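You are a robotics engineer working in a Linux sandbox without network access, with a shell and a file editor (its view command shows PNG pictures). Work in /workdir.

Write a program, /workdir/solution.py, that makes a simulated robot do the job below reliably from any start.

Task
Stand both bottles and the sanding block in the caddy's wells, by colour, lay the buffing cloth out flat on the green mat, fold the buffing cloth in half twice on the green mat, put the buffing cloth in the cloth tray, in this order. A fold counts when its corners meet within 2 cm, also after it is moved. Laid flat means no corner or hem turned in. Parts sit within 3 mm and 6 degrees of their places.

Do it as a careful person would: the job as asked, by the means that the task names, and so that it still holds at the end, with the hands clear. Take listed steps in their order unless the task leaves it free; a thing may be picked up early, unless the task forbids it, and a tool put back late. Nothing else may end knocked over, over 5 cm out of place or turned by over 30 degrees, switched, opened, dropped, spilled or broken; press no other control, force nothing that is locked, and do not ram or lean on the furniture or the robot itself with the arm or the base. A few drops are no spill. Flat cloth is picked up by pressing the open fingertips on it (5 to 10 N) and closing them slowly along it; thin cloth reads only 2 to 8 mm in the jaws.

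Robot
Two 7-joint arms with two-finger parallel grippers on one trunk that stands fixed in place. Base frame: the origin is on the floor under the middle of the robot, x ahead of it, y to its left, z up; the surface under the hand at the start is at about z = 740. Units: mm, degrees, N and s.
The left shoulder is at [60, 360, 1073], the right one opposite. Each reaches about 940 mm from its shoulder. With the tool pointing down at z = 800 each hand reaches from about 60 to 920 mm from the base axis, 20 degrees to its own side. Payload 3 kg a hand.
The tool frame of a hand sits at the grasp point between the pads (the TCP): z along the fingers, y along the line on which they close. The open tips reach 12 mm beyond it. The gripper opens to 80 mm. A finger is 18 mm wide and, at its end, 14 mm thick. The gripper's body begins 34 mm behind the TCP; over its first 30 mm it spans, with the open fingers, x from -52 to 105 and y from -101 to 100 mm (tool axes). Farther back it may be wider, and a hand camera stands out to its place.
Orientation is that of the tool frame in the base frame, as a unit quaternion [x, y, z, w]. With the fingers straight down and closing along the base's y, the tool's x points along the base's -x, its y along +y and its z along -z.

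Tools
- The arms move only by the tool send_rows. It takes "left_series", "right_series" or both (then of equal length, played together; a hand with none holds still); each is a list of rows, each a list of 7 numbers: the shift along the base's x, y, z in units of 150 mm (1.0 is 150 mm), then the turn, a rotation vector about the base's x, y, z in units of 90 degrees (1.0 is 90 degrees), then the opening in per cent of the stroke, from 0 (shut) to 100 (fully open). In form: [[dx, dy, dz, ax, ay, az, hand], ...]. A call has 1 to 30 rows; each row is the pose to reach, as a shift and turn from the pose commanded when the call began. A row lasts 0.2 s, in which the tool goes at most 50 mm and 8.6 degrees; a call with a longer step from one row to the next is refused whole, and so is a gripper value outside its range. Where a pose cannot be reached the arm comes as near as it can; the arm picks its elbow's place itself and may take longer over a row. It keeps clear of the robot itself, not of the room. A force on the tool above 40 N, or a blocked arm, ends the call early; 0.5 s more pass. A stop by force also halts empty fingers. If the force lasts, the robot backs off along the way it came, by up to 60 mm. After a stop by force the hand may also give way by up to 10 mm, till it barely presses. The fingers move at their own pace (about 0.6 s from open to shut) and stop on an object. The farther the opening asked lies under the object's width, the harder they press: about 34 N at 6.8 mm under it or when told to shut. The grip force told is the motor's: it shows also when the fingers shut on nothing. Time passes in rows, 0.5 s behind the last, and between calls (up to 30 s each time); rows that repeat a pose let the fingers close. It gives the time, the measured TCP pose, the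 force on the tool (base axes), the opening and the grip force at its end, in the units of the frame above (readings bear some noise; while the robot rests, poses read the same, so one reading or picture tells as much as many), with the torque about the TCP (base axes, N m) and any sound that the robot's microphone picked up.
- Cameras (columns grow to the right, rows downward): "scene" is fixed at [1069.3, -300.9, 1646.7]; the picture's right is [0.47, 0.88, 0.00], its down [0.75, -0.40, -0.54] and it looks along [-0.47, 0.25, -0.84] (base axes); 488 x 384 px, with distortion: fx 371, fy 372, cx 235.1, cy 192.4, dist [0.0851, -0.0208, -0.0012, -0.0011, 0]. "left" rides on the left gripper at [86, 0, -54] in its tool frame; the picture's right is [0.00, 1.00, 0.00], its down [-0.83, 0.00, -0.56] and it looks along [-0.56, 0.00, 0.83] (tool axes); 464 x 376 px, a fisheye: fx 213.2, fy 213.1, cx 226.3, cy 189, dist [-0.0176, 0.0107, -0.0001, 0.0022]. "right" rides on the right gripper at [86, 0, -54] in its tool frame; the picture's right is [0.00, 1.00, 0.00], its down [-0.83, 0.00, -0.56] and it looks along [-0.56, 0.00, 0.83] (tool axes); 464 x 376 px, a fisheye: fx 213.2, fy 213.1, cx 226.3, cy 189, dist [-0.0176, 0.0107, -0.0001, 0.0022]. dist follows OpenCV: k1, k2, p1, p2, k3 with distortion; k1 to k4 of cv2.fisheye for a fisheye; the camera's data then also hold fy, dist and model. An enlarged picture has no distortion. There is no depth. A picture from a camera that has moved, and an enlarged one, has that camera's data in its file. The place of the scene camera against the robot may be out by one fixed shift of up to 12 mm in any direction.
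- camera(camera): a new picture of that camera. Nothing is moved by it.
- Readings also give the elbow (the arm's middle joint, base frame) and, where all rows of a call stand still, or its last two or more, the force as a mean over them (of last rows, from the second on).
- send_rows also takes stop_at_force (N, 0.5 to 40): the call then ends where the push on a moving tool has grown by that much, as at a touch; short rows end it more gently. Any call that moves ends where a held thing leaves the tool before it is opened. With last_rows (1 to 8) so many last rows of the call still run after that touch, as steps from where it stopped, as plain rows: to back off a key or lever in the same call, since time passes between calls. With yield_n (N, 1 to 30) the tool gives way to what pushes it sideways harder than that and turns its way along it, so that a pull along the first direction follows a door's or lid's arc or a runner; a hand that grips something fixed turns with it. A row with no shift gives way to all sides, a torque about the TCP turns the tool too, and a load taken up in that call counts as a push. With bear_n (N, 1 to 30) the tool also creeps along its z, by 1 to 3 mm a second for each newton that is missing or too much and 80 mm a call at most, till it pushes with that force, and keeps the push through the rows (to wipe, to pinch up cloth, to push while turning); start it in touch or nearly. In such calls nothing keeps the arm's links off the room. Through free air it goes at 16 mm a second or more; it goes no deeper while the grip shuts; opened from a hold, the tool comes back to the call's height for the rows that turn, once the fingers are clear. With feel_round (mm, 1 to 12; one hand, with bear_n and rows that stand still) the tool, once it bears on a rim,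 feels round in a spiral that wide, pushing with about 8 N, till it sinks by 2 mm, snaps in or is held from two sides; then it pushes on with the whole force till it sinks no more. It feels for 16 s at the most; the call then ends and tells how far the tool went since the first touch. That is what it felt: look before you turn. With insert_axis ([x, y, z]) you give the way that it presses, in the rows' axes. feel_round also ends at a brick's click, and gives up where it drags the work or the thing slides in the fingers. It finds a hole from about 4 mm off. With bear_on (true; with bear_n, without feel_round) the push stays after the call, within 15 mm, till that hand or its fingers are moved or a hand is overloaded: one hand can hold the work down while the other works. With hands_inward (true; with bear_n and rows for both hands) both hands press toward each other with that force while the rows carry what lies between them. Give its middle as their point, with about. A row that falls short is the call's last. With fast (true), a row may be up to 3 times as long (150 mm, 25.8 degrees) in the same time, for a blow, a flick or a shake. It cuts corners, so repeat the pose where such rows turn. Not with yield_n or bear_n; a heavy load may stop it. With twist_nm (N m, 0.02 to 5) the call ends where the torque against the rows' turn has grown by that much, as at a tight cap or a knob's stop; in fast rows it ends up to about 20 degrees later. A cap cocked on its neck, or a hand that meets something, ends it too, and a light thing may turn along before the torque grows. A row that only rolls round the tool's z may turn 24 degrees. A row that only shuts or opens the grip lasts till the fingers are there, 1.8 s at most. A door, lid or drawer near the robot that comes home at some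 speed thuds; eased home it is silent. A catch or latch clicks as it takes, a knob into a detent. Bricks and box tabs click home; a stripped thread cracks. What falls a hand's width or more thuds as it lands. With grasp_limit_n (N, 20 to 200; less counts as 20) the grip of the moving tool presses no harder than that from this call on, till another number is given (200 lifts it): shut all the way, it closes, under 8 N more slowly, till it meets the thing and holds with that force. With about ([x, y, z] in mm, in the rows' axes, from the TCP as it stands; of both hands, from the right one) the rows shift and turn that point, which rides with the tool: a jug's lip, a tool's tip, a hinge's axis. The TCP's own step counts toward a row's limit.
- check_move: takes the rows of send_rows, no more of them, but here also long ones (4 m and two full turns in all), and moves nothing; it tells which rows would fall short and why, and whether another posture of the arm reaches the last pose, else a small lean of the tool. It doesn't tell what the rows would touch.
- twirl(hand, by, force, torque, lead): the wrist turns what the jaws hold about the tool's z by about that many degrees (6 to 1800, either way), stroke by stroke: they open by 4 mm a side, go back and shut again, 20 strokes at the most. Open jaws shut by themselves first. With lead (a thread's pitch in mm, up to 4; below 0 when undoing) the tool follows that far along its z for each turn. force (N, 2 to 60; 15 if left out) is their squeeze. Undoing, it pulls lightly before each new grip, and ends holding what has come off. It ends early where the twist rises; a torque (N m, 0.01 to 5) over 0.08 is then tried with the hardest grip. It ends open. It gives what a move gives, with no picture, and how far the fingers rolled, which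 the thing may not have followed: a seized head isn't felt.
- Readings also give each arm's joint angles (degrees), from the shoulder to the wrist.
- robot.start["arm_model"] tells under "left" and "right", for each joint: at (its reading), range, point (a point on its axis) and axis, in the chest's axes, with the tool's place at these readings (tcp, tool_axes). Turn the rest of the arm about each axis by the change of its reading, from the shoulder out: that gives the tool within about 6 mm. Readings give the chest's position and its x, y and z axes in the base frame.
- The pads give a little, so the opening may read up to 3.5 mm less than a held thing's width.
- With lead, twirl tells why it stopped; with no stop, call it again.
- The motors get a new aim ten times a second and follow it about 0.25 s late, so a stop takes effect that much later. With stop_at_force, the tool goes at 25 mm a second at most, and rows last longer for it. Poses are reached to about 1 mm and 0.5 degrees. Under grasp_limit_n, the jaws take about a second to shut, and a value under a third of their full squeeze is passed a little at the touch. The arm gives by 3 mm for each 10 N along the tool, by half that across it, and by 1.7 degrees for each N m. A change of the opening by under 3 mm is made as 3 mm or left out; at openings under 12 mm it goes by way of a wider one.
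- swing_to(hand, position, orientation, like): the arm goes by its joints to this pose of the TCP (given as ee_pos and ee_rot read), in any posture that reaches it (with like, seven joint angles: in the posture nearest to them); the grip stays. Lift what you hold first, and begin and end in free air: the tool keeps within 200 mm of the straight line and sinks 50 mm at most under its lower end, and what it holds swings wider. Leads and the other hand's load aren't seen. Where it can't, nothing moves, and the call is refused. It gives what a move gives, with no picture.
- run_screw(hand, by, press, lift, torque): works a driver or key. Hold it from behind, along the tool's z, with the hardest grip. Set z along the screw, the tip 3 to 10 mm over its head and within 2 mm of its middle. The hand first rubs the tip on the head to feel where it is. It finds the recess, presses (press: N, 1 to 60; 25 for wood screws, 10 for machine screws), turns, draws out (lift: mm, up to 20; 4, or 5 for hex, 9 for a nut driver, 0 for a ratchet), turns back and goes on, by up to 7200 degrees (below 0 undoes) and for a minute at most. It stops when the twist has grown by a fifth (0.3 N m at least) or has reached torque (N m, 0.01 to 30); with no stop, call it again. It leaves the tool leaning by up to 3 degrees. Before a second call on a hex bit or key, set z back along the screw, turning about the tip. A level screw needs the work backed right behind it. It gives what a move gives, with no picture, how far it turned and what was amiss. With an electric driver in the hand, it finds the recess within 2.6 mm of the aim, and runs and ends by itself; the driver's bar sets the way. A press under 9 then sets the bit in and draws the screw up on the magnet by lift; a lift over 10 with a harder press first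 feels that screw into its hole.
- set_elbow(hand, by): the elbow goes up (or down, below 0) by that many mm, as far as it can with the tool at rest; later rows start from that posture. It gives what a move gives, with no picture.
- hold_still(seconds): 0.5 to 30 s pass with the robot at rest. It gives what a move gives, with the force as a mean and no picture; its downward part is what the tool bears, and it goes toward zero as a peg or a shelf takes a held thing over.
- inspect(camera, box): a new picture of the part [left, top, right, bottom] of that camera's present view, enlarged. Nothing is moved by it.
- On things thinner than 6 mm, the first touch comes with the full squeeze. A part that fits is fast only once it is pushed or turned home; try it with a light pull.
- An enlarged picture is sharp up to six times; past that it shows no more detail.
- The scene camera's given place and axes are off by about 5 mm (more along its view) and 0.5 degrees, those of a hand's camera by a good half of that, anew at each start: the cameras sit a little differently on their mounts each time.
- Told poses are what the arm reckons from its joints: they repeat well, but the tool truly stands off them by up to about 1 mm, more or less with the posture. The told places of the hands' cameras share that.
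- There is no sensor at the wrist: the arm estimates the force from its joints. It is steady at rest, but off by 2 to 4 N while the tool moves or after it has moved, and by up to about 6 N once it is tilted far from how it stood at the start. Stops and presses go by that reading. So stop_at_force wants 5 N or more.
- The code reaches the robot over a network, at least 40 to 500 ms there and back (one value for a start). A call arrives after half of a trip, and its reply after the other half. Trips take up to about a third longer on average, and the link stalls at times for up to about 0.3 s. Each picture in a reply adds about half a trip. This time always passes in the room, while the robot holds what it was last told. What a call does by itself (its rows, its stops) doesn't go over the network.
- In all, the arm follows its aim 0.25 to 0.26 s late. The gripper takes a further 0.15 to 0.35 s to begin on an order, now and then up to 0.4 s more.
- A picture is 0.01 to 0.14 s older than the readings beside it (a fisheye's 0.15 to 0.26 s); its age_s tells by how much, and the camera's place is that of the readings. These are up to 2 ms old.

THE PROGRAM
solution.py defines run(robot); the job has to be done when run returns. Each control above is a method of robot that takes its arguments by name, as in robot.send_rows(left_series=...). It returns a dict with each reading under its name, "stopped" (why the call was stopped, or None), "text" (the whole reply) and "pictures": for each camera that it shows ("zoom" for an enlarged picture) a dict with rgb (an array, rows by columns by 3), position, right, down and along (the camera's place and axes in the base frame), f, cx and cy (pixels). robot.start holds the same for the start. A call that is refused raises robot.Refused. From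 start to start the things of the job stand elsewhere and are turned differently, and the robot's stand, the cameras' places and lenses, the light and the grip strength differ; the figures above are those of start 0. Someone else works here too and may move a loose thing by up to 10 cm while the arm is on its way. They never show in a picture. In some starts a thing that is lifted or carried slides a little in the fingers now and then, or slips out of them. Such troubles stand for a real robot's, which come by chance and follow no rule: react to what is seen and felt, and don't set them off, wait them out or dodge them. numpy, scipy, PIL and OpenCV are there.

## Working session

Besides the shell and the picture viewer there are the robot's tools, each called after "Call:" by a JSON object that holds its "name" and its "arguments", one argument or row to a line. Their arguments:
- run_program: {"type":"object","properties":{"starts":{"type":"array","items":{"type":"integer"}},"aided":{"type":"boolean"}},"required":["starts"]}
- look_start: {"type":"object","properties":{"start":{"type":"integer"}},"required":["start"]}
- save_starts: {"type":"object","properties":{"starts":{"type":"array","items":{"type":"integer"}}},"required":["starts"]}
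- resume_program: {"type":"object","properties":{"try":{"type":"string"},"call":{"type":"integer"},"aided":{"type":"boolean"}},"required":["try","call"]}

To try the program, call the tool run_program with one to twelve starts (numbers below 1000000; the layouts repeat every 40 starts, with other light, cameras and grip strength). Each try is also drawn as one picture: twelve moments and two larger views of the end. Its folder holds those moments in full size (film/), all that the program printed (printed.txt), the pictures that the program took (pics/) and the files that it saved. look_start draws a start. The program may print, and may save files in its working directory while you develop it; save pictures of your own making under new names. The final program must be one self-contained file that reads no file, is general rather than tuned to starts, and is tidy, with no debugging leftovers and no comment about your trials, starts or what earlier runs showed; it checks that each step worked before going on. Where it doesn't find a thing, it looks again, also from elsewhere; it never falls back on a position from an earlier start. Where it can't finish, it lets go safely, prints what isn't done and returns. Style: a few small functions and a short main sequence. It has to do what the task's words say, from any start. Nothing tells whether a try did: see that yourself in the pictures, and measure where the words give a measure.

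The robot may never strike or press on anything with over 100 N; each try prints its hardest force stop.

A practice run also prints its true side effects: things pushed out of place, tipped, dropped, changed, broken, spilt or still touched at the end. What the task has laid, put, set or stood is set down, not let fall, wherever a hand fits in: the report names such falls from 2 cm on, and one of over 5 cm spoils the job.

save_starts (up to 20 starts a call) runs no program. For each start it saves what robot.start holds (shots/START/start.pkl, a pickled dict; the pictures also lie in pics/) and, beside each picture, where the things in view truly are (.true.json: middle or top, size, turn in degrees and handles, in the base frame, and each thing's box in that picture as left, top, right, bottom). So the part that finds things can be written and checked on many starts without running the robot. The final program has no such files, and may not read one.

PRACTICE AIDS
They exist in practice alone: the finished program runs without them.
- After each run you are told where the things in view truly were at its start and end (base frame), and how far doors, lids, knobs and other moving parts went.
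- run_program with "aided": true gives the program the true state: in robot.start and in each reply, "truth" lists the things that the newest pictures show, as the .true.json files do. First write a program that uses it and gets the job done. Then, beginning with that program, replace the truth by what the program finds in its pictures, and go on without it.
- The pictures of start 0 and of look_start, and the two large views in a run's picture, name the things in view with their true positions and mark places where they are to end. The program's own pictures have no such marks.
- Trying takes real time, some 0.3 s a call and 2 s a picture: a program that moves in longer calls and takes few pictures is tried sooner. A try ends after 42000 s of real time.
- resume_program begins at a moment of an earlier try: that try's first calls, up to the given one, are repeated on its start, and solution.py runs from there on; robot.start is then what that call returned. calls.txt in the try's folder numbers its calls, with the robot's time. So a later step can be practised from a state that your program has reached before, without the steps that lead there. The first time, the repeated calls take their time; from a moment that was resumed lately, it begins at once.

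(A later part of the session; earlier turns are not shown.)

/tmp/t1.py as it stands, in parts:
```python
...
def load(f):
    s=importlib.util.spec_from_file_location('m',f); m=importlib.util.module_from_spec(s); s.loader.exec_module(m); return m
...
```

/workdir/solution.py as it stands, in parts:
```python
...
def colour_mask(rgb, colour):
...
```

```bash
cd /workdir && cat src/c1_partsee.py && head -50 runs/197_start172/log.txt && echo ---- && head -50 runs/197_start168/log.txt
```

```text
# ---------------------------------------------------------------- seeing the caddy and its parts

WELL_FLOOR, WELL_RIM = BENCH + 8, BENCH + 28
PLATE = box_body(190, 72, 0, 8)
ELBOW_IN = 40           # the elbow is swung toward the mat, away from what stands beyond the caddy


class Shape:
    """One way in which a part can rest: its coloured body, and its convex pieces with 1 for the coloured ones.
    A fallen part has its top toward its own x."""

    def __init__(self, body, pieces=None, fallen=False):
        self.body, self.pieces, self.fallen = body, pieces or [(body, 1)], fallen
        self.size, self.top = np.ptp(body, axis=0), max(p[:, 2].max() for p, _ in self.pieces)
        self.round = len(body) > 8 and not fallen
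        if len(body) > 8:
            self.skin = np.vstack([p[1::4] for p, _ in self.pieces] + [body[::6]])
        else:
            self.skin = np.array([(2 * a + b) / 3 for a in body[1::2] for b in body[1::2]])


class Part:
    """A thing for the caddy, with its well's place along the caddy and that well's sleeve."""

    def __init__(self, name, colour, shapes, well, sleeve):
        self.name, self.colour, self.shapes, self.well = name, colour, shapes, well
        self.sleeve = sleeve + [well, 0, 0]
        self.shape, self.place, self.upset, self.failed = shapes[0], None, False, []

    def seat(self, caddy):
        return np.array([*(caddy[:2] + self.well * way(caddy[3])), WELL_FLOOR, caddy[3]])


def bottle(name, colour, width, label, shoulder, well):
    def lying(points):
        return points[:, ::-1] + [-shoulder / 2, 0, width / 2]

    body = round_body(width, 1, shoulder)
    pieces = [(round_body(width, 0, 31), 1), (round_body(width, 31, label), 0),
              (round_body(width, label, shoulder), 1), (round_body(22, shoulder + 8, shoulder + 24), 0)]
    shapes = [Shape(body, pieces), Shape(lying(body), [(lying(p), c) for p, c in pieces], True)]
    return Part(name, colour, shapes, well, round_body(width + 9.8, 8, 28))


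def make_parts():
    block = [Shape(box_body(49.5, 29.5, 0, 46)), Shape(box_body(46, 49.5, 0, 30), fallen=True)]
    return [Part('sanding block', 'yellow', block, -58, box_body(59, 39, 8, 28)),
            bottle('sealant bottle', 'red', 34, 59, 68, 4), bottle('polish bottle', 'green', 44, 64, 76, 62)]


def likeness(cam, mask, pieces):
    """How well a colour's mask agrees with pieces that are put in their places, from 0 to 1."""
    drawn, near = np.zeros((2, *mask.shape), np.uint8)
    for distance, points, shade in sorted(((norm(p.mean(0) - cam['position']), p, c) for p, c in pieces),
                                          key=lambda e: -e[0]):
        hull = cv2.convexHull(np.clip(project(cam, points), -999, 999).round().astype(np.int32))
        cv2.fillConvexPoly(drawn, hull, shade)
        cv2.polylines(cv2.fillConvexPoly(near, hull, 1), [hull], True, 1, int(12 * cam['f'] / distance) + 1)
    seen = mask & near
    cross = cv2.getStructuringElement(cv2.MORPH_CROSS, (3, 3))
    return float(np.prod([(a & cv2.dilate(b, cross)).sum() / max(a.sum(), 1) for a, b in ((seen, drawn), (drawn, seen))]))


def peaks(image, apart, least):
    """The cells of an image's local maxima, the highest first."""
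    cells = zip(*np.nonzero((image == ndimage.maximum_filter(image, apart)) & (image > least)))
    return sorted(cells, key=lambda cell: -image[cell])


def fit_part(cam, mask, shape, guess):
    """The likeness and the place of a part's shape, fitted from a guess."""
    place = fit([(cam, mask, shape.body)], guess, (16, 10, 6, 3))[0]
    return likeness(cam, mask, [(put(p, place), c) for p, c in shape.pieces]), place


def spot_part(cam, part, caddy):
    """Notes where and how a part rests on the bench. Tells whether it was found."""
    mask = colour_mask(cam['rgb'], part.colour)
    plan = Plan(cam, caddy, 450, BENCH + 0.6 * part.shapes[0].size[2], 2.0)
    patches = ndimage.binary_fill_holes(colour_mask(plan.rgb, part.colour) & plan.seen).astype(np.uint8)
    patches &= 1 - cv2.dilate(cv2.erode(patches, np.ones((35, 35))), np.ones((55, 55)))
    patches = ndimage.binary_opening(patches).astype(np.float32)
    blobs = cv2.GaussianBlur(patches, (0, 0), 9) - cv2.GaussianBlur(patches, (0, 0), 20)
    spots = plan.place([cell[::-1] for cell in peaks(blobs, 15, 0.05)])
    best = 0.5
    for shape in part.shapes:
        if best > 0.6 and not part.upset:
            break
        turns = (0,) if shape.round else range(0, 360 if len(shape.pieces) > 1 else 180, 45)
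        foot = shape.pieces[0][0][:, 0].mean()
        for xy, turn in itertools.product(sorted(spots, key=lambda s: norm(s - caddy[:2]))[:6], turns):
            score, place = fit_part(cam, mask, shape, [*(xy - foot * way(turn)), BENCH, turn])
            score -= max(0, norm(place[:2] - caddy[:2]) - 280) / 700
            if score > best and norm(place[:2] - part.seat(caddy)[:2]) > 35:
                best, part.shape, part.place = score, shape, place
    log('  ', part.name, part.place is not None and part.place.round(1), round(best, 2), part.shape.fallen)
    return best > 0.5


def spot_clutter(cam, caddy, mat):
    """Points over the large dark things beyond the caddy, and a fence before the rest of the bench."""
    plan = Plan(cam, caddy, 480, BENCH, 4.0)
    value = plan.rgb.max(2)
    dark = ndimage.binary_closing((colour_mask(plan.rgb, 'dark') | (value < 0.4 * np.median(value[plan.seen]))) & plan.seen, iterations=2)
    dark = ndimage.binary_dilation(ndimage.binary_opening(dark, iterations=5), iterations=12, mask=dark)
    dark = ndimage.binary_dilation(dark, iterations=2)
    border = plan.points[(dark & ~ndimage.binary_erosion(dark)).ravel()][::3]
    beyond = mat.axes[1] * np.sign(mat.local(caddy[:2])[1])
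    border = border[(border[:, :2] - caddy[:2]) @ beyond > 150]
    fence = [[*(caddy[:2] + u * mat.axes[0] + 305 * beyond), z] for u in range(-480, 481, 40) for z in (900, 1000, 1100)]
    return np.vstack([border + [0, 0, z] for z in (40, 85, 130)] + [fence])


def caddy_views(cams, parts):
    bodies = [('dark', PLATE)] + [(p.colour, p.sleeve) for p in parts]
    return [(cam, colour_mask(cam['rgb'], colour), body) for cam in cams for colour, body in bodies]


def spot_caddy(cam, parts, around):
    """The place of the dark plate that bears the coloured wells, or None."""
    plan = Plan(cam, around, 280, WELL_FLOOR, 3.0)
    cover = plan.seen * np.maximum(colour_mask(plan.rgb, 'dark'),
                                   0.6 * np.max([colour_mask(plan.rgb, p.colour) for p in parts], 0))
    cells = np.stack(np.mgrid[-40:41, -40:41][::-1], -1) * plan.grain
    scores = []
    for turn in range(0, 180, 6):
        inset = Rect((0, 0), turn, np.ptp(PLATE, axis=0)[:2]).inset(cells)
        plate, margin = inset > 0, (inset < -4) & (inset > -20)
        scores.append(cv2.filter2D(cover, -1, plate / plate.sum() - margin / margin.sum()))
    guesses = [[*plan.place(cell[::-1])[0], BENCH, 6 * np.argmax([s[cell] for s in scores]) + flip]
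               for cell in peaks(np.max(scores, 0), 41, 0)[:4] for flip in (0, 180)]
    views = caddy_views([cam], parts)
    place, share, _ = max((fit(views, guess) for guess in guesses), key=lambda f: f[1], default=(None, 0, None))
    log('caddy', place.round(1), round(share, 2), np.max(scores).round(2))
    return place if share > 0.25 else None


def look_over_parts(rig, hand, centre, attempt):
    """A wide picture of the bench round a point; each attempt takes it from another place."""
    out = outward(hand, centre)
    target = centre + (20, 90, -70)[attempt % 3] * out + (0, 60, -60)[attempt % 3] * left_of(out)
    rig.move({hand: [changed(rig.aim[hand], z=max(rig.aim[hand][2], 1050)),
                     view_pose([*target, BENCH], 530, heading(out))]}, hold=1)
    rig.settle(hand, ELBOW_IN)
    return picture(rig, hand, put(box_body(620, 520, 0, 0), [*centre, BENCH, heading(out)]) if attempt < 3 else None)


def look_closely(rig, hand, place, body, turn, lean, distance=280, slant=18):
    out = outward(hand, place)
    q = view_pose([*place[:2], WELL_RIM], distance, heading(out) - SIDE[hand] * turn, lean * out, slant)
    rig.move({hand: [q]}, hold=2)
    return picture(rig, hand, put(body, place))


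def calibrate(rig, hand, parts, caddy):
    """Views the empty caddy from three sides, which tells how the camera sits on the hand."""
    cams = [look_closely(rig, hand, caddy, box_body(220, 100, 0, 30), *view)
            for view in ((150, 28, 260), (80, 10, 220), (0, 0, 280))]
    _, share, mount = fit(caddy_views(cams, parts), caddy, (12, 6, 3, 2), with_mount=True)
    log("calibrated", round(share, 2), mount.round(2))
    if share > 0.6:
        rig.mount[hand] += mount
    return share > 0.6


def check_caddy(rig, hand, parts, caddy):
    """A close look at the caddy. Returns its exact place and the parts that are not in their wells."""
    def seated(part):
        mask, sleeve = colour_mask(cam['rgb'], part.colour), [(put(part.sleeve, caddy), 1)]
        home, perched = (likeness(cam, mask, sleeve + [(put(p + [0, 0, z], part.seat(caddy)), c)
                                                       for p, c in part.shapes[0].pieces]) for z in (0, 20))
        log('   seated?', part.name, round(home, 2), round(perched, 2), round(likeness(cam, mask, sleeve), 2))
        return home > max(0.5, perched - 0.05, likeness(cam, mask, sleeve))

    cam = look_closely(rig, hand, caddy, box_body(220, 100, 0, 100), 70, 10)
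    dbg_pic(rig, 'close')
    caddy = fit(caddy_views([cam], parts), caddy)[0]
    loose = [p for p in parts if not seated(p)]
    caddy = fit(caddy_views([cam], loose), caddy, (4, 2))[0]
    log('close', caddy.round(1), rig.robot.T.get('polishing caddy', {}).get('centre'))
    for part in set(parts) - set(loose):
        part.shape, part.place = part.shapes[0], part.seat(caddy)
    return caddy, loose


def find_block_top(rig, hand, part, insist):
    """Looks round a block that has fallen for the face with the lettering, which is its top.
    Unless it is to insist on that, a block that stands on either end counts as upright."""
    askew = wrap(SIDE[hand] * (heading(outward(hand, part.place)) - part.place[3]) + 90, 90) - 45
    cams = [look_closely(rig, hand, part.place, box_body(80, 80, 0, 50), askew + turn, 0, 230, 34) for turn in (0, 180)]
    dbg_pic(rig, 'blocktop')
    views = [(cam, colour_mask(cam['rgb'], part.colour)) for cam in cams]
    on_end = Shape(box_body(46, 29.5, 0, 49.5), fallen=True)
    (place, _, _), shape = max(((fit([(*v, s.body) for v in views], part.place + [0, 0, 0, turn]), s)
                                for s in part.shapes + [on_end] for turn in (0, 90)), key=lambda f: f[0][1])
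    grid = np.stack(np.mgrid[-0.35:0.35:30j, -0.35:0.35:30j], -1).reshape(-1, 2)
    ink = {}
    for axis, sign, turn in ((2, 1, None), (0, 1, 0), (1, 1, 90), (0, -1, 180), (1, -1, 270)):
        face = put((np.insert(grid, axis, sign / 2, 1) + [0, 0, 0.5]) * shape.size, place)
        normal = face.mean(0) - put(shape.body, place).mean(0)
        cam = max(cams, key=lambda c: unit(c['position'] - face.mean(0)) @ normal)
        shade = ndimage.map_coordinates(cam['rgb'][..., 0].astype(float), project(cam, face).T[::-1], order=1)
        ink[turn] = np.mean(shade < 0.62 * np.median(shade))
    turn = max(ink, key=ink.get)
    log('ink', {k: round(float(v), 3) for k, v in ink.items()}, shape.size, place.round())
    if (turn is None and ink[turn] > 0.01) or (shape is part.shapes[0] and not insist):
        part.shape, part.place = part.shapes[0], place
    elif ink[turn] <= 0.01:
        part.shape, part.place = Shape(shape.body, fallen=True), place
    else:
        part.shape, part.place = on_end if shape.top > 40 else shape, place + [0, 0, 0, turn]
settle left [-0.2, -3.2, 4.7, 104.7, 0.2, 78.4, -0.2] -> [35.2, -3.6, -29.6, 104.6, -1.8, 78.4, 1.4] 1.9 None
p01_wide t 7.2 call 6 []
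caddy [607.8 265.2 740.  182.1] 0.88 0.71
calibrated 0.9 [ 5.89  2.44  0.55 -0.06  0.04  0.08]
p02_close t 23.3 call 14 [[69.0, -3.0, -59.4, 138.7, -4.4, 32.6, -66.9]]
   seated? sanding block 0.54 0.43 0.64
   seated? sealant bottle 0.57 0.39 0.63
   seated? polish bottle 0.38 0.27 0.57
close [601.2 269.7 740.  182.2] [600.0, 270.0, 754.0]
   sanding block [667.  413.9 740.   30. ] 0.97 False
   sealant bottle [606.9 362.8 740.  -48.2] 0.58 False
   polish bottle [435.1 388.8 740.  -52.7] 0.81 False
settle left [69.0, -3.0, -59.4, 138.7, -4.4, 32.6, -66.9] -> [39.5, -1.7, -29.8, 138.7, -1.4, 32.5, -69.0] 4.1 None
order [('sanding block', 9), ('sealant bottle', 1), ('polish bottle', 8)]
hover sanding block [-0.1  0.4  0.  -0.3] 0.99 [ 667.  414.  777. -150.  -10.   -6.   52.]
p03_hover t 37.4 call 18 [[15.3, 39.7, -23.7, 102.9, 24.8, 54.2, -171.9]]
grip 30.0 32.8 [666.8 414.  777.2]
carried [10, 10, 89, 89, 89, 49, 49, 49, 49] 30.0
  STOP call 23 stopped in row 15 (left hand): the force on the tool changed by as much as was asked; the commanded pose now lies on the row's line, as far along as the tool got
seat [0.3 0.2 0.1] [1.6, 0.3, 1.3]
p04_wide t 58.2 call 27 []
caddy [601.7 268.3 740.  181.8] 0.73 0.67
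p05_close t 61.8 call 29 [[40.1, -2.8, -30.7, 139.7, -2.4, 32.7, -68.2]]
   seated? sanding block 0.99 0.79 0.86
   seated? sealant bottle 0.59 0.35 0.65
   seated? polish bottle 0.38 0.26 0.58
close [601.1 269.5 740.  181.8] [600.0, 270.0, 754.0]
   sealant bottle [811.  654.1 740.   11.5] 0.51 True
   polish bottle [435.2 388.8 740.  -11.1] 0.85 False
order [('polish bottle', 4)]
hover polish bottle [-0.1  1.   0.   0.7] 0.86 [435. 389. 812. -41.  -9.   8.  66.]
p06_hover t 69.0 call 32 [[28.7, -1.6, -31.5, 154.5, -15.4, 36.4, -30.8]]
grip 42.0 32.6 [435.5 389.5 812.4]
carried [10, 10, 10, 10, 10, 49, 49, 49, 49, 49] 42.0
  STOP call 37 stopped in row 15 (left hand): the force on the tool changed by as much as was asked; the commanded pose now lies on the row's line, as far along as the tool got
seat [-0.3  0.2  0.6] [0.1, 0.0, -0.8]
settle left [28.9, -8.9, -21.2, 110.4, -3.4, 78.0, 2.8] -> [40.3, -9.8, -31.6, 110.3, -5.3, 78.1, 4.2] 1.0 None
p07_wide t 89.0 call 42 []
caddy [601.8 269.2 740.  181.9] 0.64 0.61
p08_close t 92.7 call 44 [[45.3, -3.1, -36.0, 140.0, -3.3, 32.6, -67.8]]
   seated? sanding block 0.98 0.77 0.86
   seated? sealant bottle 0.61 0.35 0.66
   seated? polish bottle 0.85 0.42 0.66
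close [601.  269.6 740.  182.2] [600.0, 270.0, 754.0]
   sealant bottle [680.6 543.1 740.  271.1] 0.54 True
stand up 62 [681. 519. 757. -89.  -1.  45.  56.] [711. 467. 799.  69.  16.  42.  56.]
hover sealant bottle [ 3.1 -5.7  0.   1.1] 0.13 [681. 519. 757. -89.  -1.  45.  56.]
p09_hover t 102.9 call 47 [[29.7, 50.0, -39.5, 106.6, -27.6, 36.1, -64.4]]
p10_wide t 109.0 call 50 []
caddy [602.1 268.9 740.  181.8] 0.67 0.6
----
settle left [-43.8, -1.3, 36.9, 102.3, 0.8, 78.5, -0.7] -> [7.9, -1.1, -14.2, 102.2, -0.3, 78.7, 0.1] 2.7 None
p01_wide t 8.9 call 6 []
caddy [611.9 378.4 740.  189.5] 0.86 0.73
calibrated 0.95 [-1.15  1.39 -1.42 -0.25  0.07 -0.05]
p02_close t 24.4 call 14 [[23.7, -2.3, -25.8, 139.0, -1.7, 33.3, -68.9]]
   seated? sanding block 0.56 0.44 0.66
   seated? sealant bottle 0.58 0.41 0.64
   seated? polish bottle 0.36 0.29 0.56
close [613.3 381.9 740.  189.7] [614.0, 381.0, 754.0]
   sanding block [568.9 454.9 740.  -22.6] 0.99 False
   sealant bottle [744.8 486.8 740.  -85.4] 0.67 False
   polish bottle [379.8 305.6 740.   -2.2] 0.89 False
order [('sanding block', 5), ('sealant bottle', 1), ('polish bottle', 8)]
hover sanding block [ 1.8 -2.7  0.  -0.8] 0.98 [569. 455. 777. -23.   0.  -0.  52.]
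p03_hover t 34.0 call 17 [[16.1, 24.2, -24.3, 132.7, 21.8, 26.7, -48.4]]
grip 29.9 22.5 [571.  452.7 777. ]
carried [10, 10, 10, 10, 10, 10, 49, 49, 49, 49] 29.9
  STOP call 22 stopped in row 13 (left hand): the force on the tool changed by as much as was asked; the commanded pose now lies on the row's line, as far along as the tool got
seat [0.5 0.  8.3] [3.2, -0.4, -2.7]
pushed [ 0.8  0.3 -0.2]
p04_wide t 53.1 call 28 []
caddy [611.1 381.6 740.  189.6] 0.84 0.72
p05_close t 56.5 call 30 [[45.0, -3.3, -47.4, 139.5, -5.1, 32.7, -66.0]]
   seated? sanding block 0.99 0.8 0.87
   seated? sealant bottle 0.58 0.4 0.64
   seated? polish bottle 0.36 0.28 0.56
close [612.3 381.7 740.  189.5] [613.0, 381.0, 754.0]
   sealant bottle [744.2 486.9 740.   54.2] 0.68 False
   polish bottle [380.8 305.6 740.   26.9] 0.88 False
order [('sealant bottle', 1), ('polish bottle', 8)]
hover sealant bottle [ 1.8 -1.1  0.  13.1] 0.9 [744. 487. 804. -36.   0.  -0.  56.]
p06_hover t 62.9 call 33 [[20.2, 47.9, -38.2, 90.1, 34.8, 54.2, -65.5]]
grip 31.5 22.8 [745.8 485.9 804.1]
carried [10, 10, 10, 10, 10, 10, 10, 10, 10, 49, 49, 49, 49] 31.5
  STOP call 38 stopped in row 15 (left hand): the force on the tool changed by as much as was asked; the commanded pose now lies on the row's line, as far along as the tool got
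seat [-0.1 -0.6  0.2] [1.3, -1.8, 1.4]
settle left [65.4, -17.4, -62.6, 108.7, -15.6, 79.6, 11.8] -> [37.1, -9.3, -39.4, 109.2, -6.3, 77.9, 4.9] 1.6 None
p07_wide t 81.9 call 43 []
caddy [611.5 381.9 740.  189.6] 0.77 0.71
p08_close t 85.3 call 45 [[42.6, -2.9, -45.1, 139.1, -3.6, 33.3, -67.7]]
   seated? sanding block 0.97 0.78 0.85
   seated? sealant bottle 0.89 0.55 0.69
   seated? polish bottle 0.38 0.29 0.57
close [612.  381.6 740.  189.5] [613.0, 381.0, 754.0]
   polish bottle [381.1 305.9 740.   25.7] 0.87 False
order [('polish bottle', 8)]
hover polish bottle [  0.4  -1.9   0.  -18.1] 0.9 [381. 306. 812. -49.  -8.   9.  66.]
p09_hover t 91.5 call 48 [[40.1, -9.7, -30.6, 162.7, -20.7, 36.9, -21.1]]
grip 41.6 23.5 [380.9 304.6 812. ]
  STOP call 51 stopped in row 10 (left hand): the held thing left the tool; the commanded pose is now the measured one
```

```bash
cd /workdir && tail -n +50 runs/197_start168/log.txt | head -50; ls runs/197_start168 runs/197_start168/pics runs/197_start172 runs/197_start172/pics | head -120
```

```text
  STOP call 51 stopped in row 10 (left hand): the held thing left the tool; the commanded pose is now the measured one
carried [10, 10, 10, 10, 10, 10, 49, 49, 49, 49, 49] 15.4
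p10_wide t 110.1 call 57 []
caddy [611.2 381.1 740.  189.7] 0.74 0.66
p11_close t 113.6 call 59 [[34.6, -2.7, -37.0, 139.4, -2.9, 32.9, -67.9]]
   seated? sanding block 0.97 0.78 0.85
   seated? sealant bottle 0.89 0.54 0.69
   seated? polish bottle 0.37 0.29 0.57
close [611.9 381.5 740.  189.4] [613.0, 381.0, 754.0]
   polish bottle [516.8 307.8 740.  313.9] 0.77 True
stand up 77 [537. 287. 762. -46. -31.  32.  66.] [597. 287. 807.  52.  28.  36.  66.]
hover polish bottle [ 0.  -0.3  0.  -2.3] 0.7 [537. 287. 762. -46. -31.  32.  66.]
p12_hover t 123.2 call 62 [[42.1, 39.0, -27.3, 110.0, -5.5, 74.0, -28.9]]
grip 41.8 22.9 [536.  285.8 761.8]
  STOP call 67 stopped in row 28 (left hand): the force on the tool changed by as much as was asked; the commanded pose now lies on the row's line, as far along as the tool got
stood [61, 61, 61, 61, 61, 61, 61, 61, 61, 109, 109, 109, 109, 109, 109, 133, 133, 133, 133, 133, 133, 133] [-0.  0.  3.]
settle left [131.8, 9.5, -140.2, 109.2, 5.9, 77.8, -4.8] -> [27.6, -8.2, -30.9, 109.0, -4.0, 78.0, 3.3] 3.8 None
p13_wide t 154.1 call 72 []
caddy [612.1 382.3 740.  189.5] 0.73 0.69
p14_close t 157.6 call 74 [[32.2, -2.4, -34.6, 139.2, -3.1, 32.7, -67.8]]
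   seated? sanding block 0.97 0.78 0.85
   seated? sealant bottle 0.88 0.56 0.69
   seated? polish bottle 0.37 0.29 0.56
close [612.  381.2 740.  189.4] [613.0, 381.0, 754.0]
   polish bottle [536.8 316.1 740.   72.4] 0.57 True
stand up 204 [ 545.  343.  762. -108.   -3.  -10.   66.] [ 575.  291.  807. -128.   49.   63.   66.]
runs/197_start168:
calls.txt
film
film.png
log.txt
p01_wide.pkl
p02_close.pkl
p03_hover.pkl
p04_wide.pkl
p05_close.pkl
p06_hover.pkl
p07_wide.pkl
p08_close.pkl
p09_hover.pkl
p10_wide.pkl
p11_close.pkl
p12_hover.pkl
p13_wide.pkl
p14_close.pkl
pics
printed.txt
solution.py

runs/197_start168/pics:
000_left.json
000_left.png
000_right.json
000_right.png
000_scene.json
000_scene.png
002_left.json
002_left.png
003_right.json
003_right.png
007_zoom.json
007_zoom.png
010_zoom.json
010_zoom.png
012_zoom.json
012_zoom.png
015_zoom.json
015_zoom.png
017_zoom.json
017_zoom.png
022_left.json
022_left.png
036_zoom.json
036_zoom.png
038_zoom.json
038_zoom.png
042_left.json
042_left.png
056_zoom.json
056_zoom.png
058_zoom.json
058_zoom.png
062_left.json
062_left.png
074_zoom.json
074_zoom.png
076_zoom.json
076_zoom.png
080_left.json
080_left.png
094_zoom.json
094_zoom.png
096_zoom.json
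096_zoom.png

runs/197_start172:
calls.txt
film
film.png
log.txt
p01_wide.pkl
p02_close.pkl
p03_hover.pkl
p04_wide.pkl
p05_close.pkl
p06_hover.pkl
p07_wide.pkl
p08_close.pkl
p09_hover.pkl
p10_wide.pkl
p11_close.pkl
pics
printed.txt
solution.py

runs/197_start172/pics:
000_left.json
000_left.png
000_right.json
000_right.png
000_scene.json
000_scene.png
002_left.json
002_left.png
003_right.json
003_right.png
007_zoom.json
007_zoom.png
010_zoom.json
010_zoom.png
012_zoom.json
012_zoom.png
015_zoom.json
015_zoom.png
017_zoom.json
017_zoom.png
023_left.json
023_left.png
035_zoom.json
035_zoom.png
037_zoom.json
037_zoom.png
041_left.json
041_left.png
055_zoom.json
055_zoom.png
```

```bash
cd /workdir && cat src/b_see.py && cat dev/q.py
```

```text
# ---------------------------------------------------------------- cameras

def project(cam, points):
    d = np.atleast_2d(np.asarray(points, float)) - cam['position']
    x, y, z = d @ cam['right'], d @ cam['down'], d @ cam['along']
    k = cam.get('dist')
    if k is not None and cam.get('model') == 'fisheye':
        r = np.hypot(x, y) + 1e-9
        t = np.arctan2(r, z)
        scale = t * np.polyval([k[3], k[2], k[1], k[0], 1], t * t) / r
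        a, b = x * scale, y * scale
    else:
        a, b = x / np.maximum(z, 1), y / np.maximum(z, 1)
        if k is not None:
            r2 = np.minimum(a * a + b * b, 2.0)
            scale = np.polyval([k[4], k[1], k[0], 1], r2)
            a, b = (a * scale + 2 * k[2] * a * b + k[3] * (r2 + 2 * a * a),
                    b * scale + k[2] * (r2 + 2 * b * b) + 2 * k[3] * a * b)
    return np.stack([cam['f'] * a + cam['cx'], cam.get('fy', cam['f']) * b + cam['cy']], 1)


def turned(cam, turn, position):
    return dict(cam, position=position, **{a: turn.apply(np.array(cam[a])) for a in ('right', 'down', 'along')})


def remounted(cam, mount):
    """A hand's camera shifted (mm) and turned (degrees) in the tool's axes."""
    shift, turn = cam['tool'].apply(np.reshape(mount, (2, 3)))
    return turned(cam, Rot.from_rotvec(turn, degrees=True), cam['position'] + shift)


def picture(rig, hand, points=None):
    """A picture of a hand's camera; with points, an enlarged one of the part that holds them."""
    if points is None:
        cam = rig.robot.camera(camera=hand)['pictures'][hand]
    else:
        start = rig.robot.start
        whole = turned(start['pictures'][hand], rig.rot(hand) * Rot.from_quat(start[hand + '_ee_rot']).inv(),
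                       rig.pos(hand) + rig.rot(hand).apply(LENS))
        size, uv = np.array(whole['rgb'].shape[1::-1]), project(whole, points)
        low, high = np.clip(uv.min(0), 0, size - 24), np.clip(uv.max(0) + 1, 24, size)
        box = [int(v) for v in (*low, *np.maximum(high, low + 24))]
        cam = rig.robot.inspect(camera=hand, box=box)['pictures']['zoom']
    return remounted(dict(cam, tool=rig.rot(hand)), rig.mount[hand])


def view_pose(target, distance, yaw, lean=(0, 0), slant=18):
    """A pose from which the hand's camera sees the target at this slant against the fingers."""
    q = pose((0, 0), 0, yaw, lean)
    sight = np.array([-np.sin(np.radians(slant)), 0, np.cos(np.radians(slant))])
    q[:3] = np.asarray(target) - tool_rot(q).apply(LENS + distance * sight)
    return q


def hsv(rgb):
    """Hue in degrees, saturation and value from 0 to 1."""
    return cv2.split(cv2.cvtColor(rgb.astype(np.float32) / 255, cv2.COLOR_RGB2HSV))


class Plan:
    """A picture laid onto a level plane: a square map round a point."""

    def __init__(self, cam, centre, half, z, grain=1.0):
        self.cam, self.grain, self.origin = cam, grain, np.asarray(centre[:2], float) - half
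        steps = np.arange(0, 2 * half, grain)
        self.x, self.y = np.meshgrid(self.origin[0] + steps, self.origin[1] + steps)
        self.points = np.stack([self.x.ravel(), self.y.ravel(), np.full(self.x.size, z)], 1)
        uv = project(cam, self.points).astype(np.float32).reshape(*self.x.shape, 2)
        height, width = cam['rgb'].shape[:2]
        self.seen = (uv[..., 0] >= 0) & (uv[..., 0] <= width - 1) & (uv[..., 1] >= 0) & (uv[..., 1] <= height - 1)
        self.rgb = cv2.remap(cam['rgb'], uv, None, cv2.INTER_LINEAR)

    def place(self, pixels):
        return self.origin + np.asarray(pixels, float).reshape(-1, 2) * self.grain

    def sample(self, image, xy):
        return ndimage.map_coordinates(image, ((np.atleast_2d(xy) - self.origin) / self.grain).T[::-1],
                                       order=1, mode='nearest')


# ---------------------------------------------------------------- finding rigid things

def box_body(length, width, low, high):
    return np.array([[a * length / 2, b * width / 2, z] for a in (-1, 1) for b in (-1, 1) for z in (low, high)])


def round_body(diameter, low, high):
    return np.array([[*way(a) * diameter / 2, z] for a in range(0, 360, 10) for z in (low, high)])


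def put(body, place):
    """A body's points at a place: x, y, z and the turn about the vertical."""
    c, s = way(place[3])
    return body @ np.array([[c, s, 0], [-s, c, 0], [0, 0, 1]]) + place[:3]


def colour_mask(rgb, colour):
    hue, sat, val = hsv(cv2.GaussianBlur(rgb, (0, 0), 0.6))
    if colour == 'dark':
        return (val < 0.16) | ((val < 0.68) & (sat < np.maximum(0.2, 0.75 - 1.2 * val)))
    if colour == 'yellow':      # pale in the light, a deep brown in the shade
        return (hue > np.minimum(16 + 28 * val, 33)) & (hue < 70) & (sat > np.clip(1.5 - hue / 50, 0.35, 0.72)) & (val > 0.1)
    middle, spread, least = {'green': (135, 45, 0.25), 'blue': (215, 25, 0.3), 'red': (354, 17, 0.45)}[colour]
    return (np.abs(wrap(hue - middle)) < spread) & (sat > least) & (val > 0.08)


def find_edges(cam, mask, body, place, reach, count=64):
    """Follows a convex body's silhouette and finds the border of its colour within reach (mm) of it.
    Returns the body's points, and for each the line in the picture that it should fall on, scaled to mm."""
    uv = project(cam, put(body, place))
    hull = cv2.convexHull(uv.astype(np.float32), returnPoints=False)[:, 0]
    hull = np.r_[hull, hull[0]]
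    sides = np.diff(uv[hull], axis=0)
    run = np.r_[0, np.cumsum(np.linalg.norm(sides, axis=1))]
    marks = (np.arange(count) + 0.5) * run[-1] / count
    own = np.stack([np.interp(marks, run, c) for c in body[hull].T], 1)
    normal = sides[np.searchsorted(run, marks) - 1][:, ::-1] * [1, -1]
    normal /= np.linalg.norm(normal, axis=1, keepdims=True)
    scale = norm(put(body, place).mean(0) - cam['position']) / cam['f']
    steps = np.arange(-reach / scale - 2, reach / scale + 2, 0.5)
    between = steps[:-1] + 0.25
    start = project(cam, put(own, place))
    lines = (start[:, None] + steps[:, None] * normal[:, None]).astype(np.float32)
    inside = cv2.remap(mask.astype(np.float32), lines, None, cv2.INTER_LINEAR, borderMode=cv2.BORDER_REPLICATE) > 0.5
    border = inside[:, :-1] & ~inside[:, 1:] & (np.abs(between) <= reach / scale)
    nearest = between[np.where(border, np.abs(between), np.inf).argmin(1)]
    shades = cv2.remap(cam['rgb'].astype(np.float32), lines, None, cv2.INTER_LINEAR)
    weight = ((np.diff(shades, axis=1) ** 2).sum(2) + 1e-6) * (np.abs(between - nearest[:, None]) <= 1.5)
    offset = (normal * start).sum(1) + weight @ between / weight.sum(1)
    found = border.any(1)
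    return own[found], scale * normal[found], scale * offset[found]


def fit(views, place, reaches=(12, 6, 3), with_mount=False):
    """Fits bodies that share one place to pictures, if asked together with the camera's mount.
    views: (camera, mask, body). Returns the place, the share of the silhouettes found there, and the mount."""
    views = [(cam, ndimage.binary_fill_holes(mask), body) for cam, mask, body in views]
    trust = np.array([1e-3, 1e-3, 1e-2, 0.5, 0.5, 0.5, 5, 5, 5])[:9 if with_mount else 3]

    def unpack(x):
        cams = [remounted(cam, x[3:]) if with_mount else cam for cam, _, _ in views]
        return np.asarray(place, float) + [x[0], x[1], 0, x[2]], cams

    def misfit(x):
        at, cams = unpack(x)
        return np.concatenate([(project(cam, put(own, at)) * normal).sum(1) - offset
                               for cam, (own, normal, offset) in zip(cams, edges)])

    x = np.zeros(len(trust))
    for reach in reaches:
        at, cams = unpack(x)
        edges = [find_edges(cam, mask, body, at, reach) for cam, (_, mask, body) in zip(cams, views)]
        x = optimize.least_squares(lambda x: np.r_[trust * x, np.arctan(misfit(x) * 2 / reach) * reach / 2],
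                                   x, max_nfev=20).x
    at, cams = unpack(x)
    tolerance = max(1.5, 1.3 * norm(at[:3] - cams[0]['position']) / cams[0]['f'])
    return at, (np.abs(misfit(x)) < tolerance).sum() / (64 * len(views)), x[3:]


def find_sheet(cams, colour, size, z):
    """A rectangular patch of one colour and about this size, from the camera that is nearest to it."""
    found = []
    for cam in cams:
        plan = Plan(cam, (680, 0), 800, z, 2.5)
        mask = ndimage.binary_opening(colour_mask(plan.rgb, colour), iterations=3)
        for contour in cv2.findContours(mask.astype(np.uint8), cv2.RETR_EXTERNAL, cv2.CHAIN_APPROX_SIMPLE)[0]:
            points = plan.place(contour).astype(np.float32)
            centre, sides, angle = cv2.minAreaRect(points)
            if max(abs(s / size - 1) for s in sides) < 0.14 and cv2.contourArea(points) > 0.6 * size ** 2:
                found.append((norm(centre - cam['position'][:2]), Rect(centre, angle, sides)))
    return min(found, key=lambda f: f[0])[1] if found else None


def survey(rig, last_tray=None):
    """Finds the mat and the tray from high above. A tray that the cloth hides is taken to stand where it was last seen."""
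    mat = tray = None
    for x, y in ((520, 330), (610, 240), (450, 390)):
        rig.move({h: [changed(rig.aim[h], z=CLEAR), pose((x, SIDE[h] * y), CLEAR)] for h in HANDS}, hold=1)
        cams = [picture(rig, h) for h in HANDS]
        mat = mat or find_sheet(cams, 'green', 380, MAT)
        tray = tray or find_sheet(cams, 'blue', TRAY_SIZE, TRAY_RIM - 6)
        if last_tray or (mat and tray):
            return mat, tray or last_tray
    raise Failed('the tray was not found' if mat else 'the mat was not found')

def begin(robot,m=None):
    robot=Spy(robot); rig=Rig(robot); robot.rig=rig
    t=truth(robot.start,'green mat'); mat=Rect(t['top'],wrap(t['yaw'],90),MAT_SIZE); rig.mat_dbg=(mat.centre,mat.angle,mat.size)
    t=truth(robot.start,'cloth tray','top'); rig.tray=Rect(t['top'],t['yaw'],(210,210)); robot.keep(robot.start); rig.obstacles=fake_obstacles(rig,mat,rig.tray)
    return rig,mat
def fake_obstacles(rig,mat,tray):
    T=rig.robot.T; parts=make_parts(); sd=-np.sign(mat.local(tray.centre)[1]); caddy=np.array([*mat.at(-70*sd,270*sd),BENCH,mat.angle+90+90*sd])
    P=[put(p.shape.skin,p.seat(caddy)) for p in parts]+[put(p.shape.skin,[*T[p.name]['centre'][:2],BENCH,T[p.name]['yaw']]) for p in parts if p.name in T]
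    P.append([[*tray.at(*p),TRAY_RIM] for t in np.linspace(-105,105,15) for e in (-105,105) for p in ((t,e),(e,t))])
    return np.vstack(P)
def state(rig,mat,name,xy=None,half=200):
    v=see_cloth(rig,mat,mat.at(-50,0) if xy is None else xy,half); dbg(rig,name,v); return Quad(v.outline)
def dbg_side(rig,xy,half=90):
    hand=nearer_hand(xy); _n[0]+=1; cv2.imwrite(f'd{_n[0]:02d}_s.png',picture(rig,hand,put(box_body(2*half,2*half,0,25),[*xy,MAT,0]))['rgb'][::-1,::-1,::-1])
def stack(rig,e,o):
    C=corners(rig)[rig.order]; return ' '.join(f'{(c-C[0])[:2]@e:.0f},{(c-C[0])[:2]@o:.0f},{c[2]-C[0][2]:.0f}' for c in C[1:])+f' => {spread_of(rig)}'
def dbg_stack(rig,S,G):
    cams,corner,inward,floor=S.dbg,S.origin[:2],-S.axes[1,:2],S.origin[2]
    _n[0]+=1; C=corners(rig); side=rig.side; e,o=(way(heading(-inward)+s*side*45) for s in (1,-1))
    near=np.linalg.norm(C[:,:2]-corner,axis=1)<130; kind='tray' if floor>MAT else 'square' if near.sum()>2 else 'strip'
    if kind=='strip':
        e,o=(e,o) if o[0]<e[0] else (-o,e); top=list(rig.top); low=[i for i in range(4) if i not in top]; f=lambda i:C[i,:2]@e
        rig.order=[max(low,key=f),max(top,key=f),min(top,key=f),min(low,key=f)]
    O=rig.order; ids=O if kind!='strip' else O[:2] if near[O[0]] else O[:1:-1]; base=C[ids[0]]
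    F=lambda c:f'{(c-base)[:2]@e:.0f},{(c-base)[:2]@o:.0f},{c[2]-base[2]:.0f}'
    pickle.dump(dict(cams=cams,cam=cams[1],c=corner,inward=inward,C=C,order=O,ids=ids,floor=floor,e=e,o=o),open(f'c{_n[0]:03d}_{kind}.pkl','wb'))
    E=np.linalg.norm(G.mean(0)-C[list(ids)][::-1],axis=1); err=''.join(f' e{n}{v:.0f}' for n,v in zip('tshb' if len(E)>2 else 'tb',E) if v>7)
    log('RESULT',kind+('' if kind!='strip' else 'B' if ids[0]==O[0] else 'A'),' '.join(F(C[i]) for i in ids[1:])+(' =%d/%d~%.0f'%(*spread_of(rig),np.median(apart(G))) if kind!='strip' else '')+(f' n{100*S.neat:.0f}' if S.neat<(0.93 if kind!='strip' else 0.85) else '')+err,'@',rig.robot.calls)
def cycle(rig,mat,tray,sheet):
    side=rig.side=int(np.sign(mat.local(tray.centre)[1])); rig.top=np.argsort(corners(rig)[:,0])[:2]
    ends=fold_once(rig,mat,sheet,side); rig.open_corner=ends[1][0,:2]
    square,lead=fold_again(rig,mat,ends); rig.open_corner=tray.at(-70,-70*side)
    stow(rig,mat,tray,square,lead); log('RESULT DONE',spread_of(rig))
BUDGET=4500
class TimeUp(Failed): pass
def dbg_flat(rig,mat,sheet,side):
    rig.side=side; rig.top=np.argsort(corners(rig)[:,:2]@(sheet.middles[1]-sheet.middles[3]))[:2]
    log('RESULT flat',np.round(sheet.spans),round(sheet.blunt),round(sheet.ragged),rig.truth_cloth['lies_open'],rig.truth_cloth['top_z'],'call',rig.robot.calls,'real',round(time.time()-_T0))
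def dbg_done(rig):
    log('RESULT DONE',spread_of(rig),'real',round(time.time()-_T0))
def dbg_failed(rig,problem):
    log('RESULT FAILED',problem,'real',round(time.time()-_T0))
    if time.time()-_T0>BUDGET: raise Failed('time')
def dbg_ridge(rig,mat,strip,away): log('RESULT ridge @',rig.robot.calls)
def dbg_clamp(rig,away):
    snap(rig,min(HANDS,key=lambda h:rig.pos(h)[:2]@away),'clamp',45); log('RESULT clamp',[rig.opening(h) for h in HANDS],'@',rig.robot.calls)
def dbg_round(rig):
    if time.time()-_T0>BUDGET+1700: raise Failed('time')
def dbg_smooth(rig,view,quad):
    if view is not rig.__dict__.get('seen_view'): rig.seen_view=view; log('RESULT smooth',len(rolled_edges(view,quad)),f'curl {view.curls().max():.2f} area {view.area/CLOTH**2:.3f}',round(quad.blunt),round(quad.ragged),rig.truth_cloth['lies_open'],rig.truth_cloth['top_z'],f'd{_n[0]}','@',rig.robot.calls)
def dbg_end(rig,hand,e,name):
    snap(rig,hand,name,70); o=left_of(e)*np.sign(e[1]); log('RESULT',name,stack(rig,e,o).split(' =>')[0]+('' if name not in('spine','laid') else f' w{rig.opening(hand)}'))
def dbg_tips(rig,view,tips):
    _n[0]+=1; p=view.plan; im=p.rgb[:,:,::-1].copy(); px=lambda k:tuple(((np.array(k[:2])-p.origin)/p.grain).astype(int).tolist())
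    for i,c in zip(rig.order,((0,0,255),(0,255,255),(255,128,0),(255,0,255))): cv2.circle(im,px(corners(rig)[i]),2,c,1)
    for t in tips: cv2.drawMarker(im,px(t),(255,255,255),0,5)
    cv2.imwrite(f'd{_n[0]:02d}_tips.png',im[50:-50,50:-50])
def dbg_think(rig,c,shift):
    C=corners(rig)[rig.order[::-1]]; E=(c-C)[:,:2]; E=E-np.median(E,0)
    log('RESULT think',f'{apart(c[:,:2]):.0f}/{apart(c):.0f}',' '.join(f'e{"tshb"[i]}{norm(E[i]):.0f}' for i in range(4) if norm(E[i])>6))
def dbg_look(rig,e,name):
    rig.robot.camera(camera='scene'); o=left_of(e)*np.sign(e[1]); log('RESULT',name,stack(rig,e,o).split(' =>')[0])
def dbg_curl(rig,S):
    _n[0]+=1; C=corners(rig); k=np.linalg.norm(C-S.origin,axis=1).argmin()
    pickle.dump(dict(cams=S.dbg,c=S.origin[:2],inward=-S.axes[1,:2],C=C,ids=[k],floor=MAT),open(f'k{_n[0]:03d}_flat.pkl','wb'))
    log('RESULT curl',f'{k}:{C[k,2]-743:.0f}~{S.curl:.0f}','@',rig.robot.calls)
```

```bash
cd /workdir && rm -f dev/m1.png && python3 - <<'E'
import pickle,cv2,numpy as np,sys
sys.path.insert(0,'.')
import solution as S
ims=[]
for f in ('runs/197_start172/p04_wide.pkl','runs/197_start168/p13_wide.pkl'):
    d=pickle.load(open(f,'rb')); print(type(d), d.keys() if isinstance(d,dict) else len(d))
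E
grep -n "def dbg_pic" -A8 solution.py
```

```text
<class 'tuple'> 4
<class 'tuple'> 4
2092:def dbg_pic(rig, name):
2093-    _n[0] += 1; n = f'p{_n[0]:02d}_{name}'
2094-    (k, cam), = rig.robot.last['pictures'].items()
2095-    pickle.dump((cam, dict(rig.robot.T), {k: v for k, v in rig.read.items() if k not in ('pictures', 'truth')}, dict(rig.mount)), open(n + '.pkl', 'wb'))
2096-    log(n, 't', rig.read['t'], 'call', rig.robot.calls, [rig.read[h + '_joint angles'] for h in HANDS if rig.pos(h)[2] < 1100])
2097-def snap(rig, hand, name, half=60):
2098-    _n[0] += 1; n = f'd{_n[0]:02d}_{name}'
2099-    cam = picture(rig, hand, put(box_body(2*half, 2*half, -half, half/2), [*rig.pos(hand), rig.aim[hand][3]]) if half else None)
2100-    cv2.imwrite(n + '.png', cam['rgb'][::-1, ::-1, ::-1]); t = truth(rig.robot.last, 'buffing cloth')
```

```bash
cd /workdir && rm -f dev/m1.png && cat > dev/z1.py <<'E'
import pickle,cv2,numpy as np,sys
sys.path.insert(0,'.')
import solution as S
ims=[]
for f,col in (('runs/197_start172/p04_wide.pkl','red'),('runs/197_start168/p13_wide.pkl','green')):
    cam,T,read,mount=pickle.load(open(f,'rb'))
    rgb=cam['rgb']; m=S.colour_mask(rgb,col)
    o=rgb.copy(); o[m]=(255,0,255)
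    print(rgb.shape,{k:(v['centre']) for k,v in T.items() if 'bottle' in k})
    ims.append(np.hstack([cv2.resize(i[:,:,::-1],(800,600)) for i in (rgb,o)]))
cv2.imwrite('dev/m1.png',np.vstack(ims))
E
python3 dev/z1.py
```

```text
(464, 464, 3) {'polish bottle': [434.0, 390.0, 790.0], 'sealant bottle': [597.0, 360.0, 786.0]}
(464, 464, 3) {'polish bottle': [595.0, 286.0, 792.0], 'sealant bottle': [608.0, 380.0, 794.0]}
```

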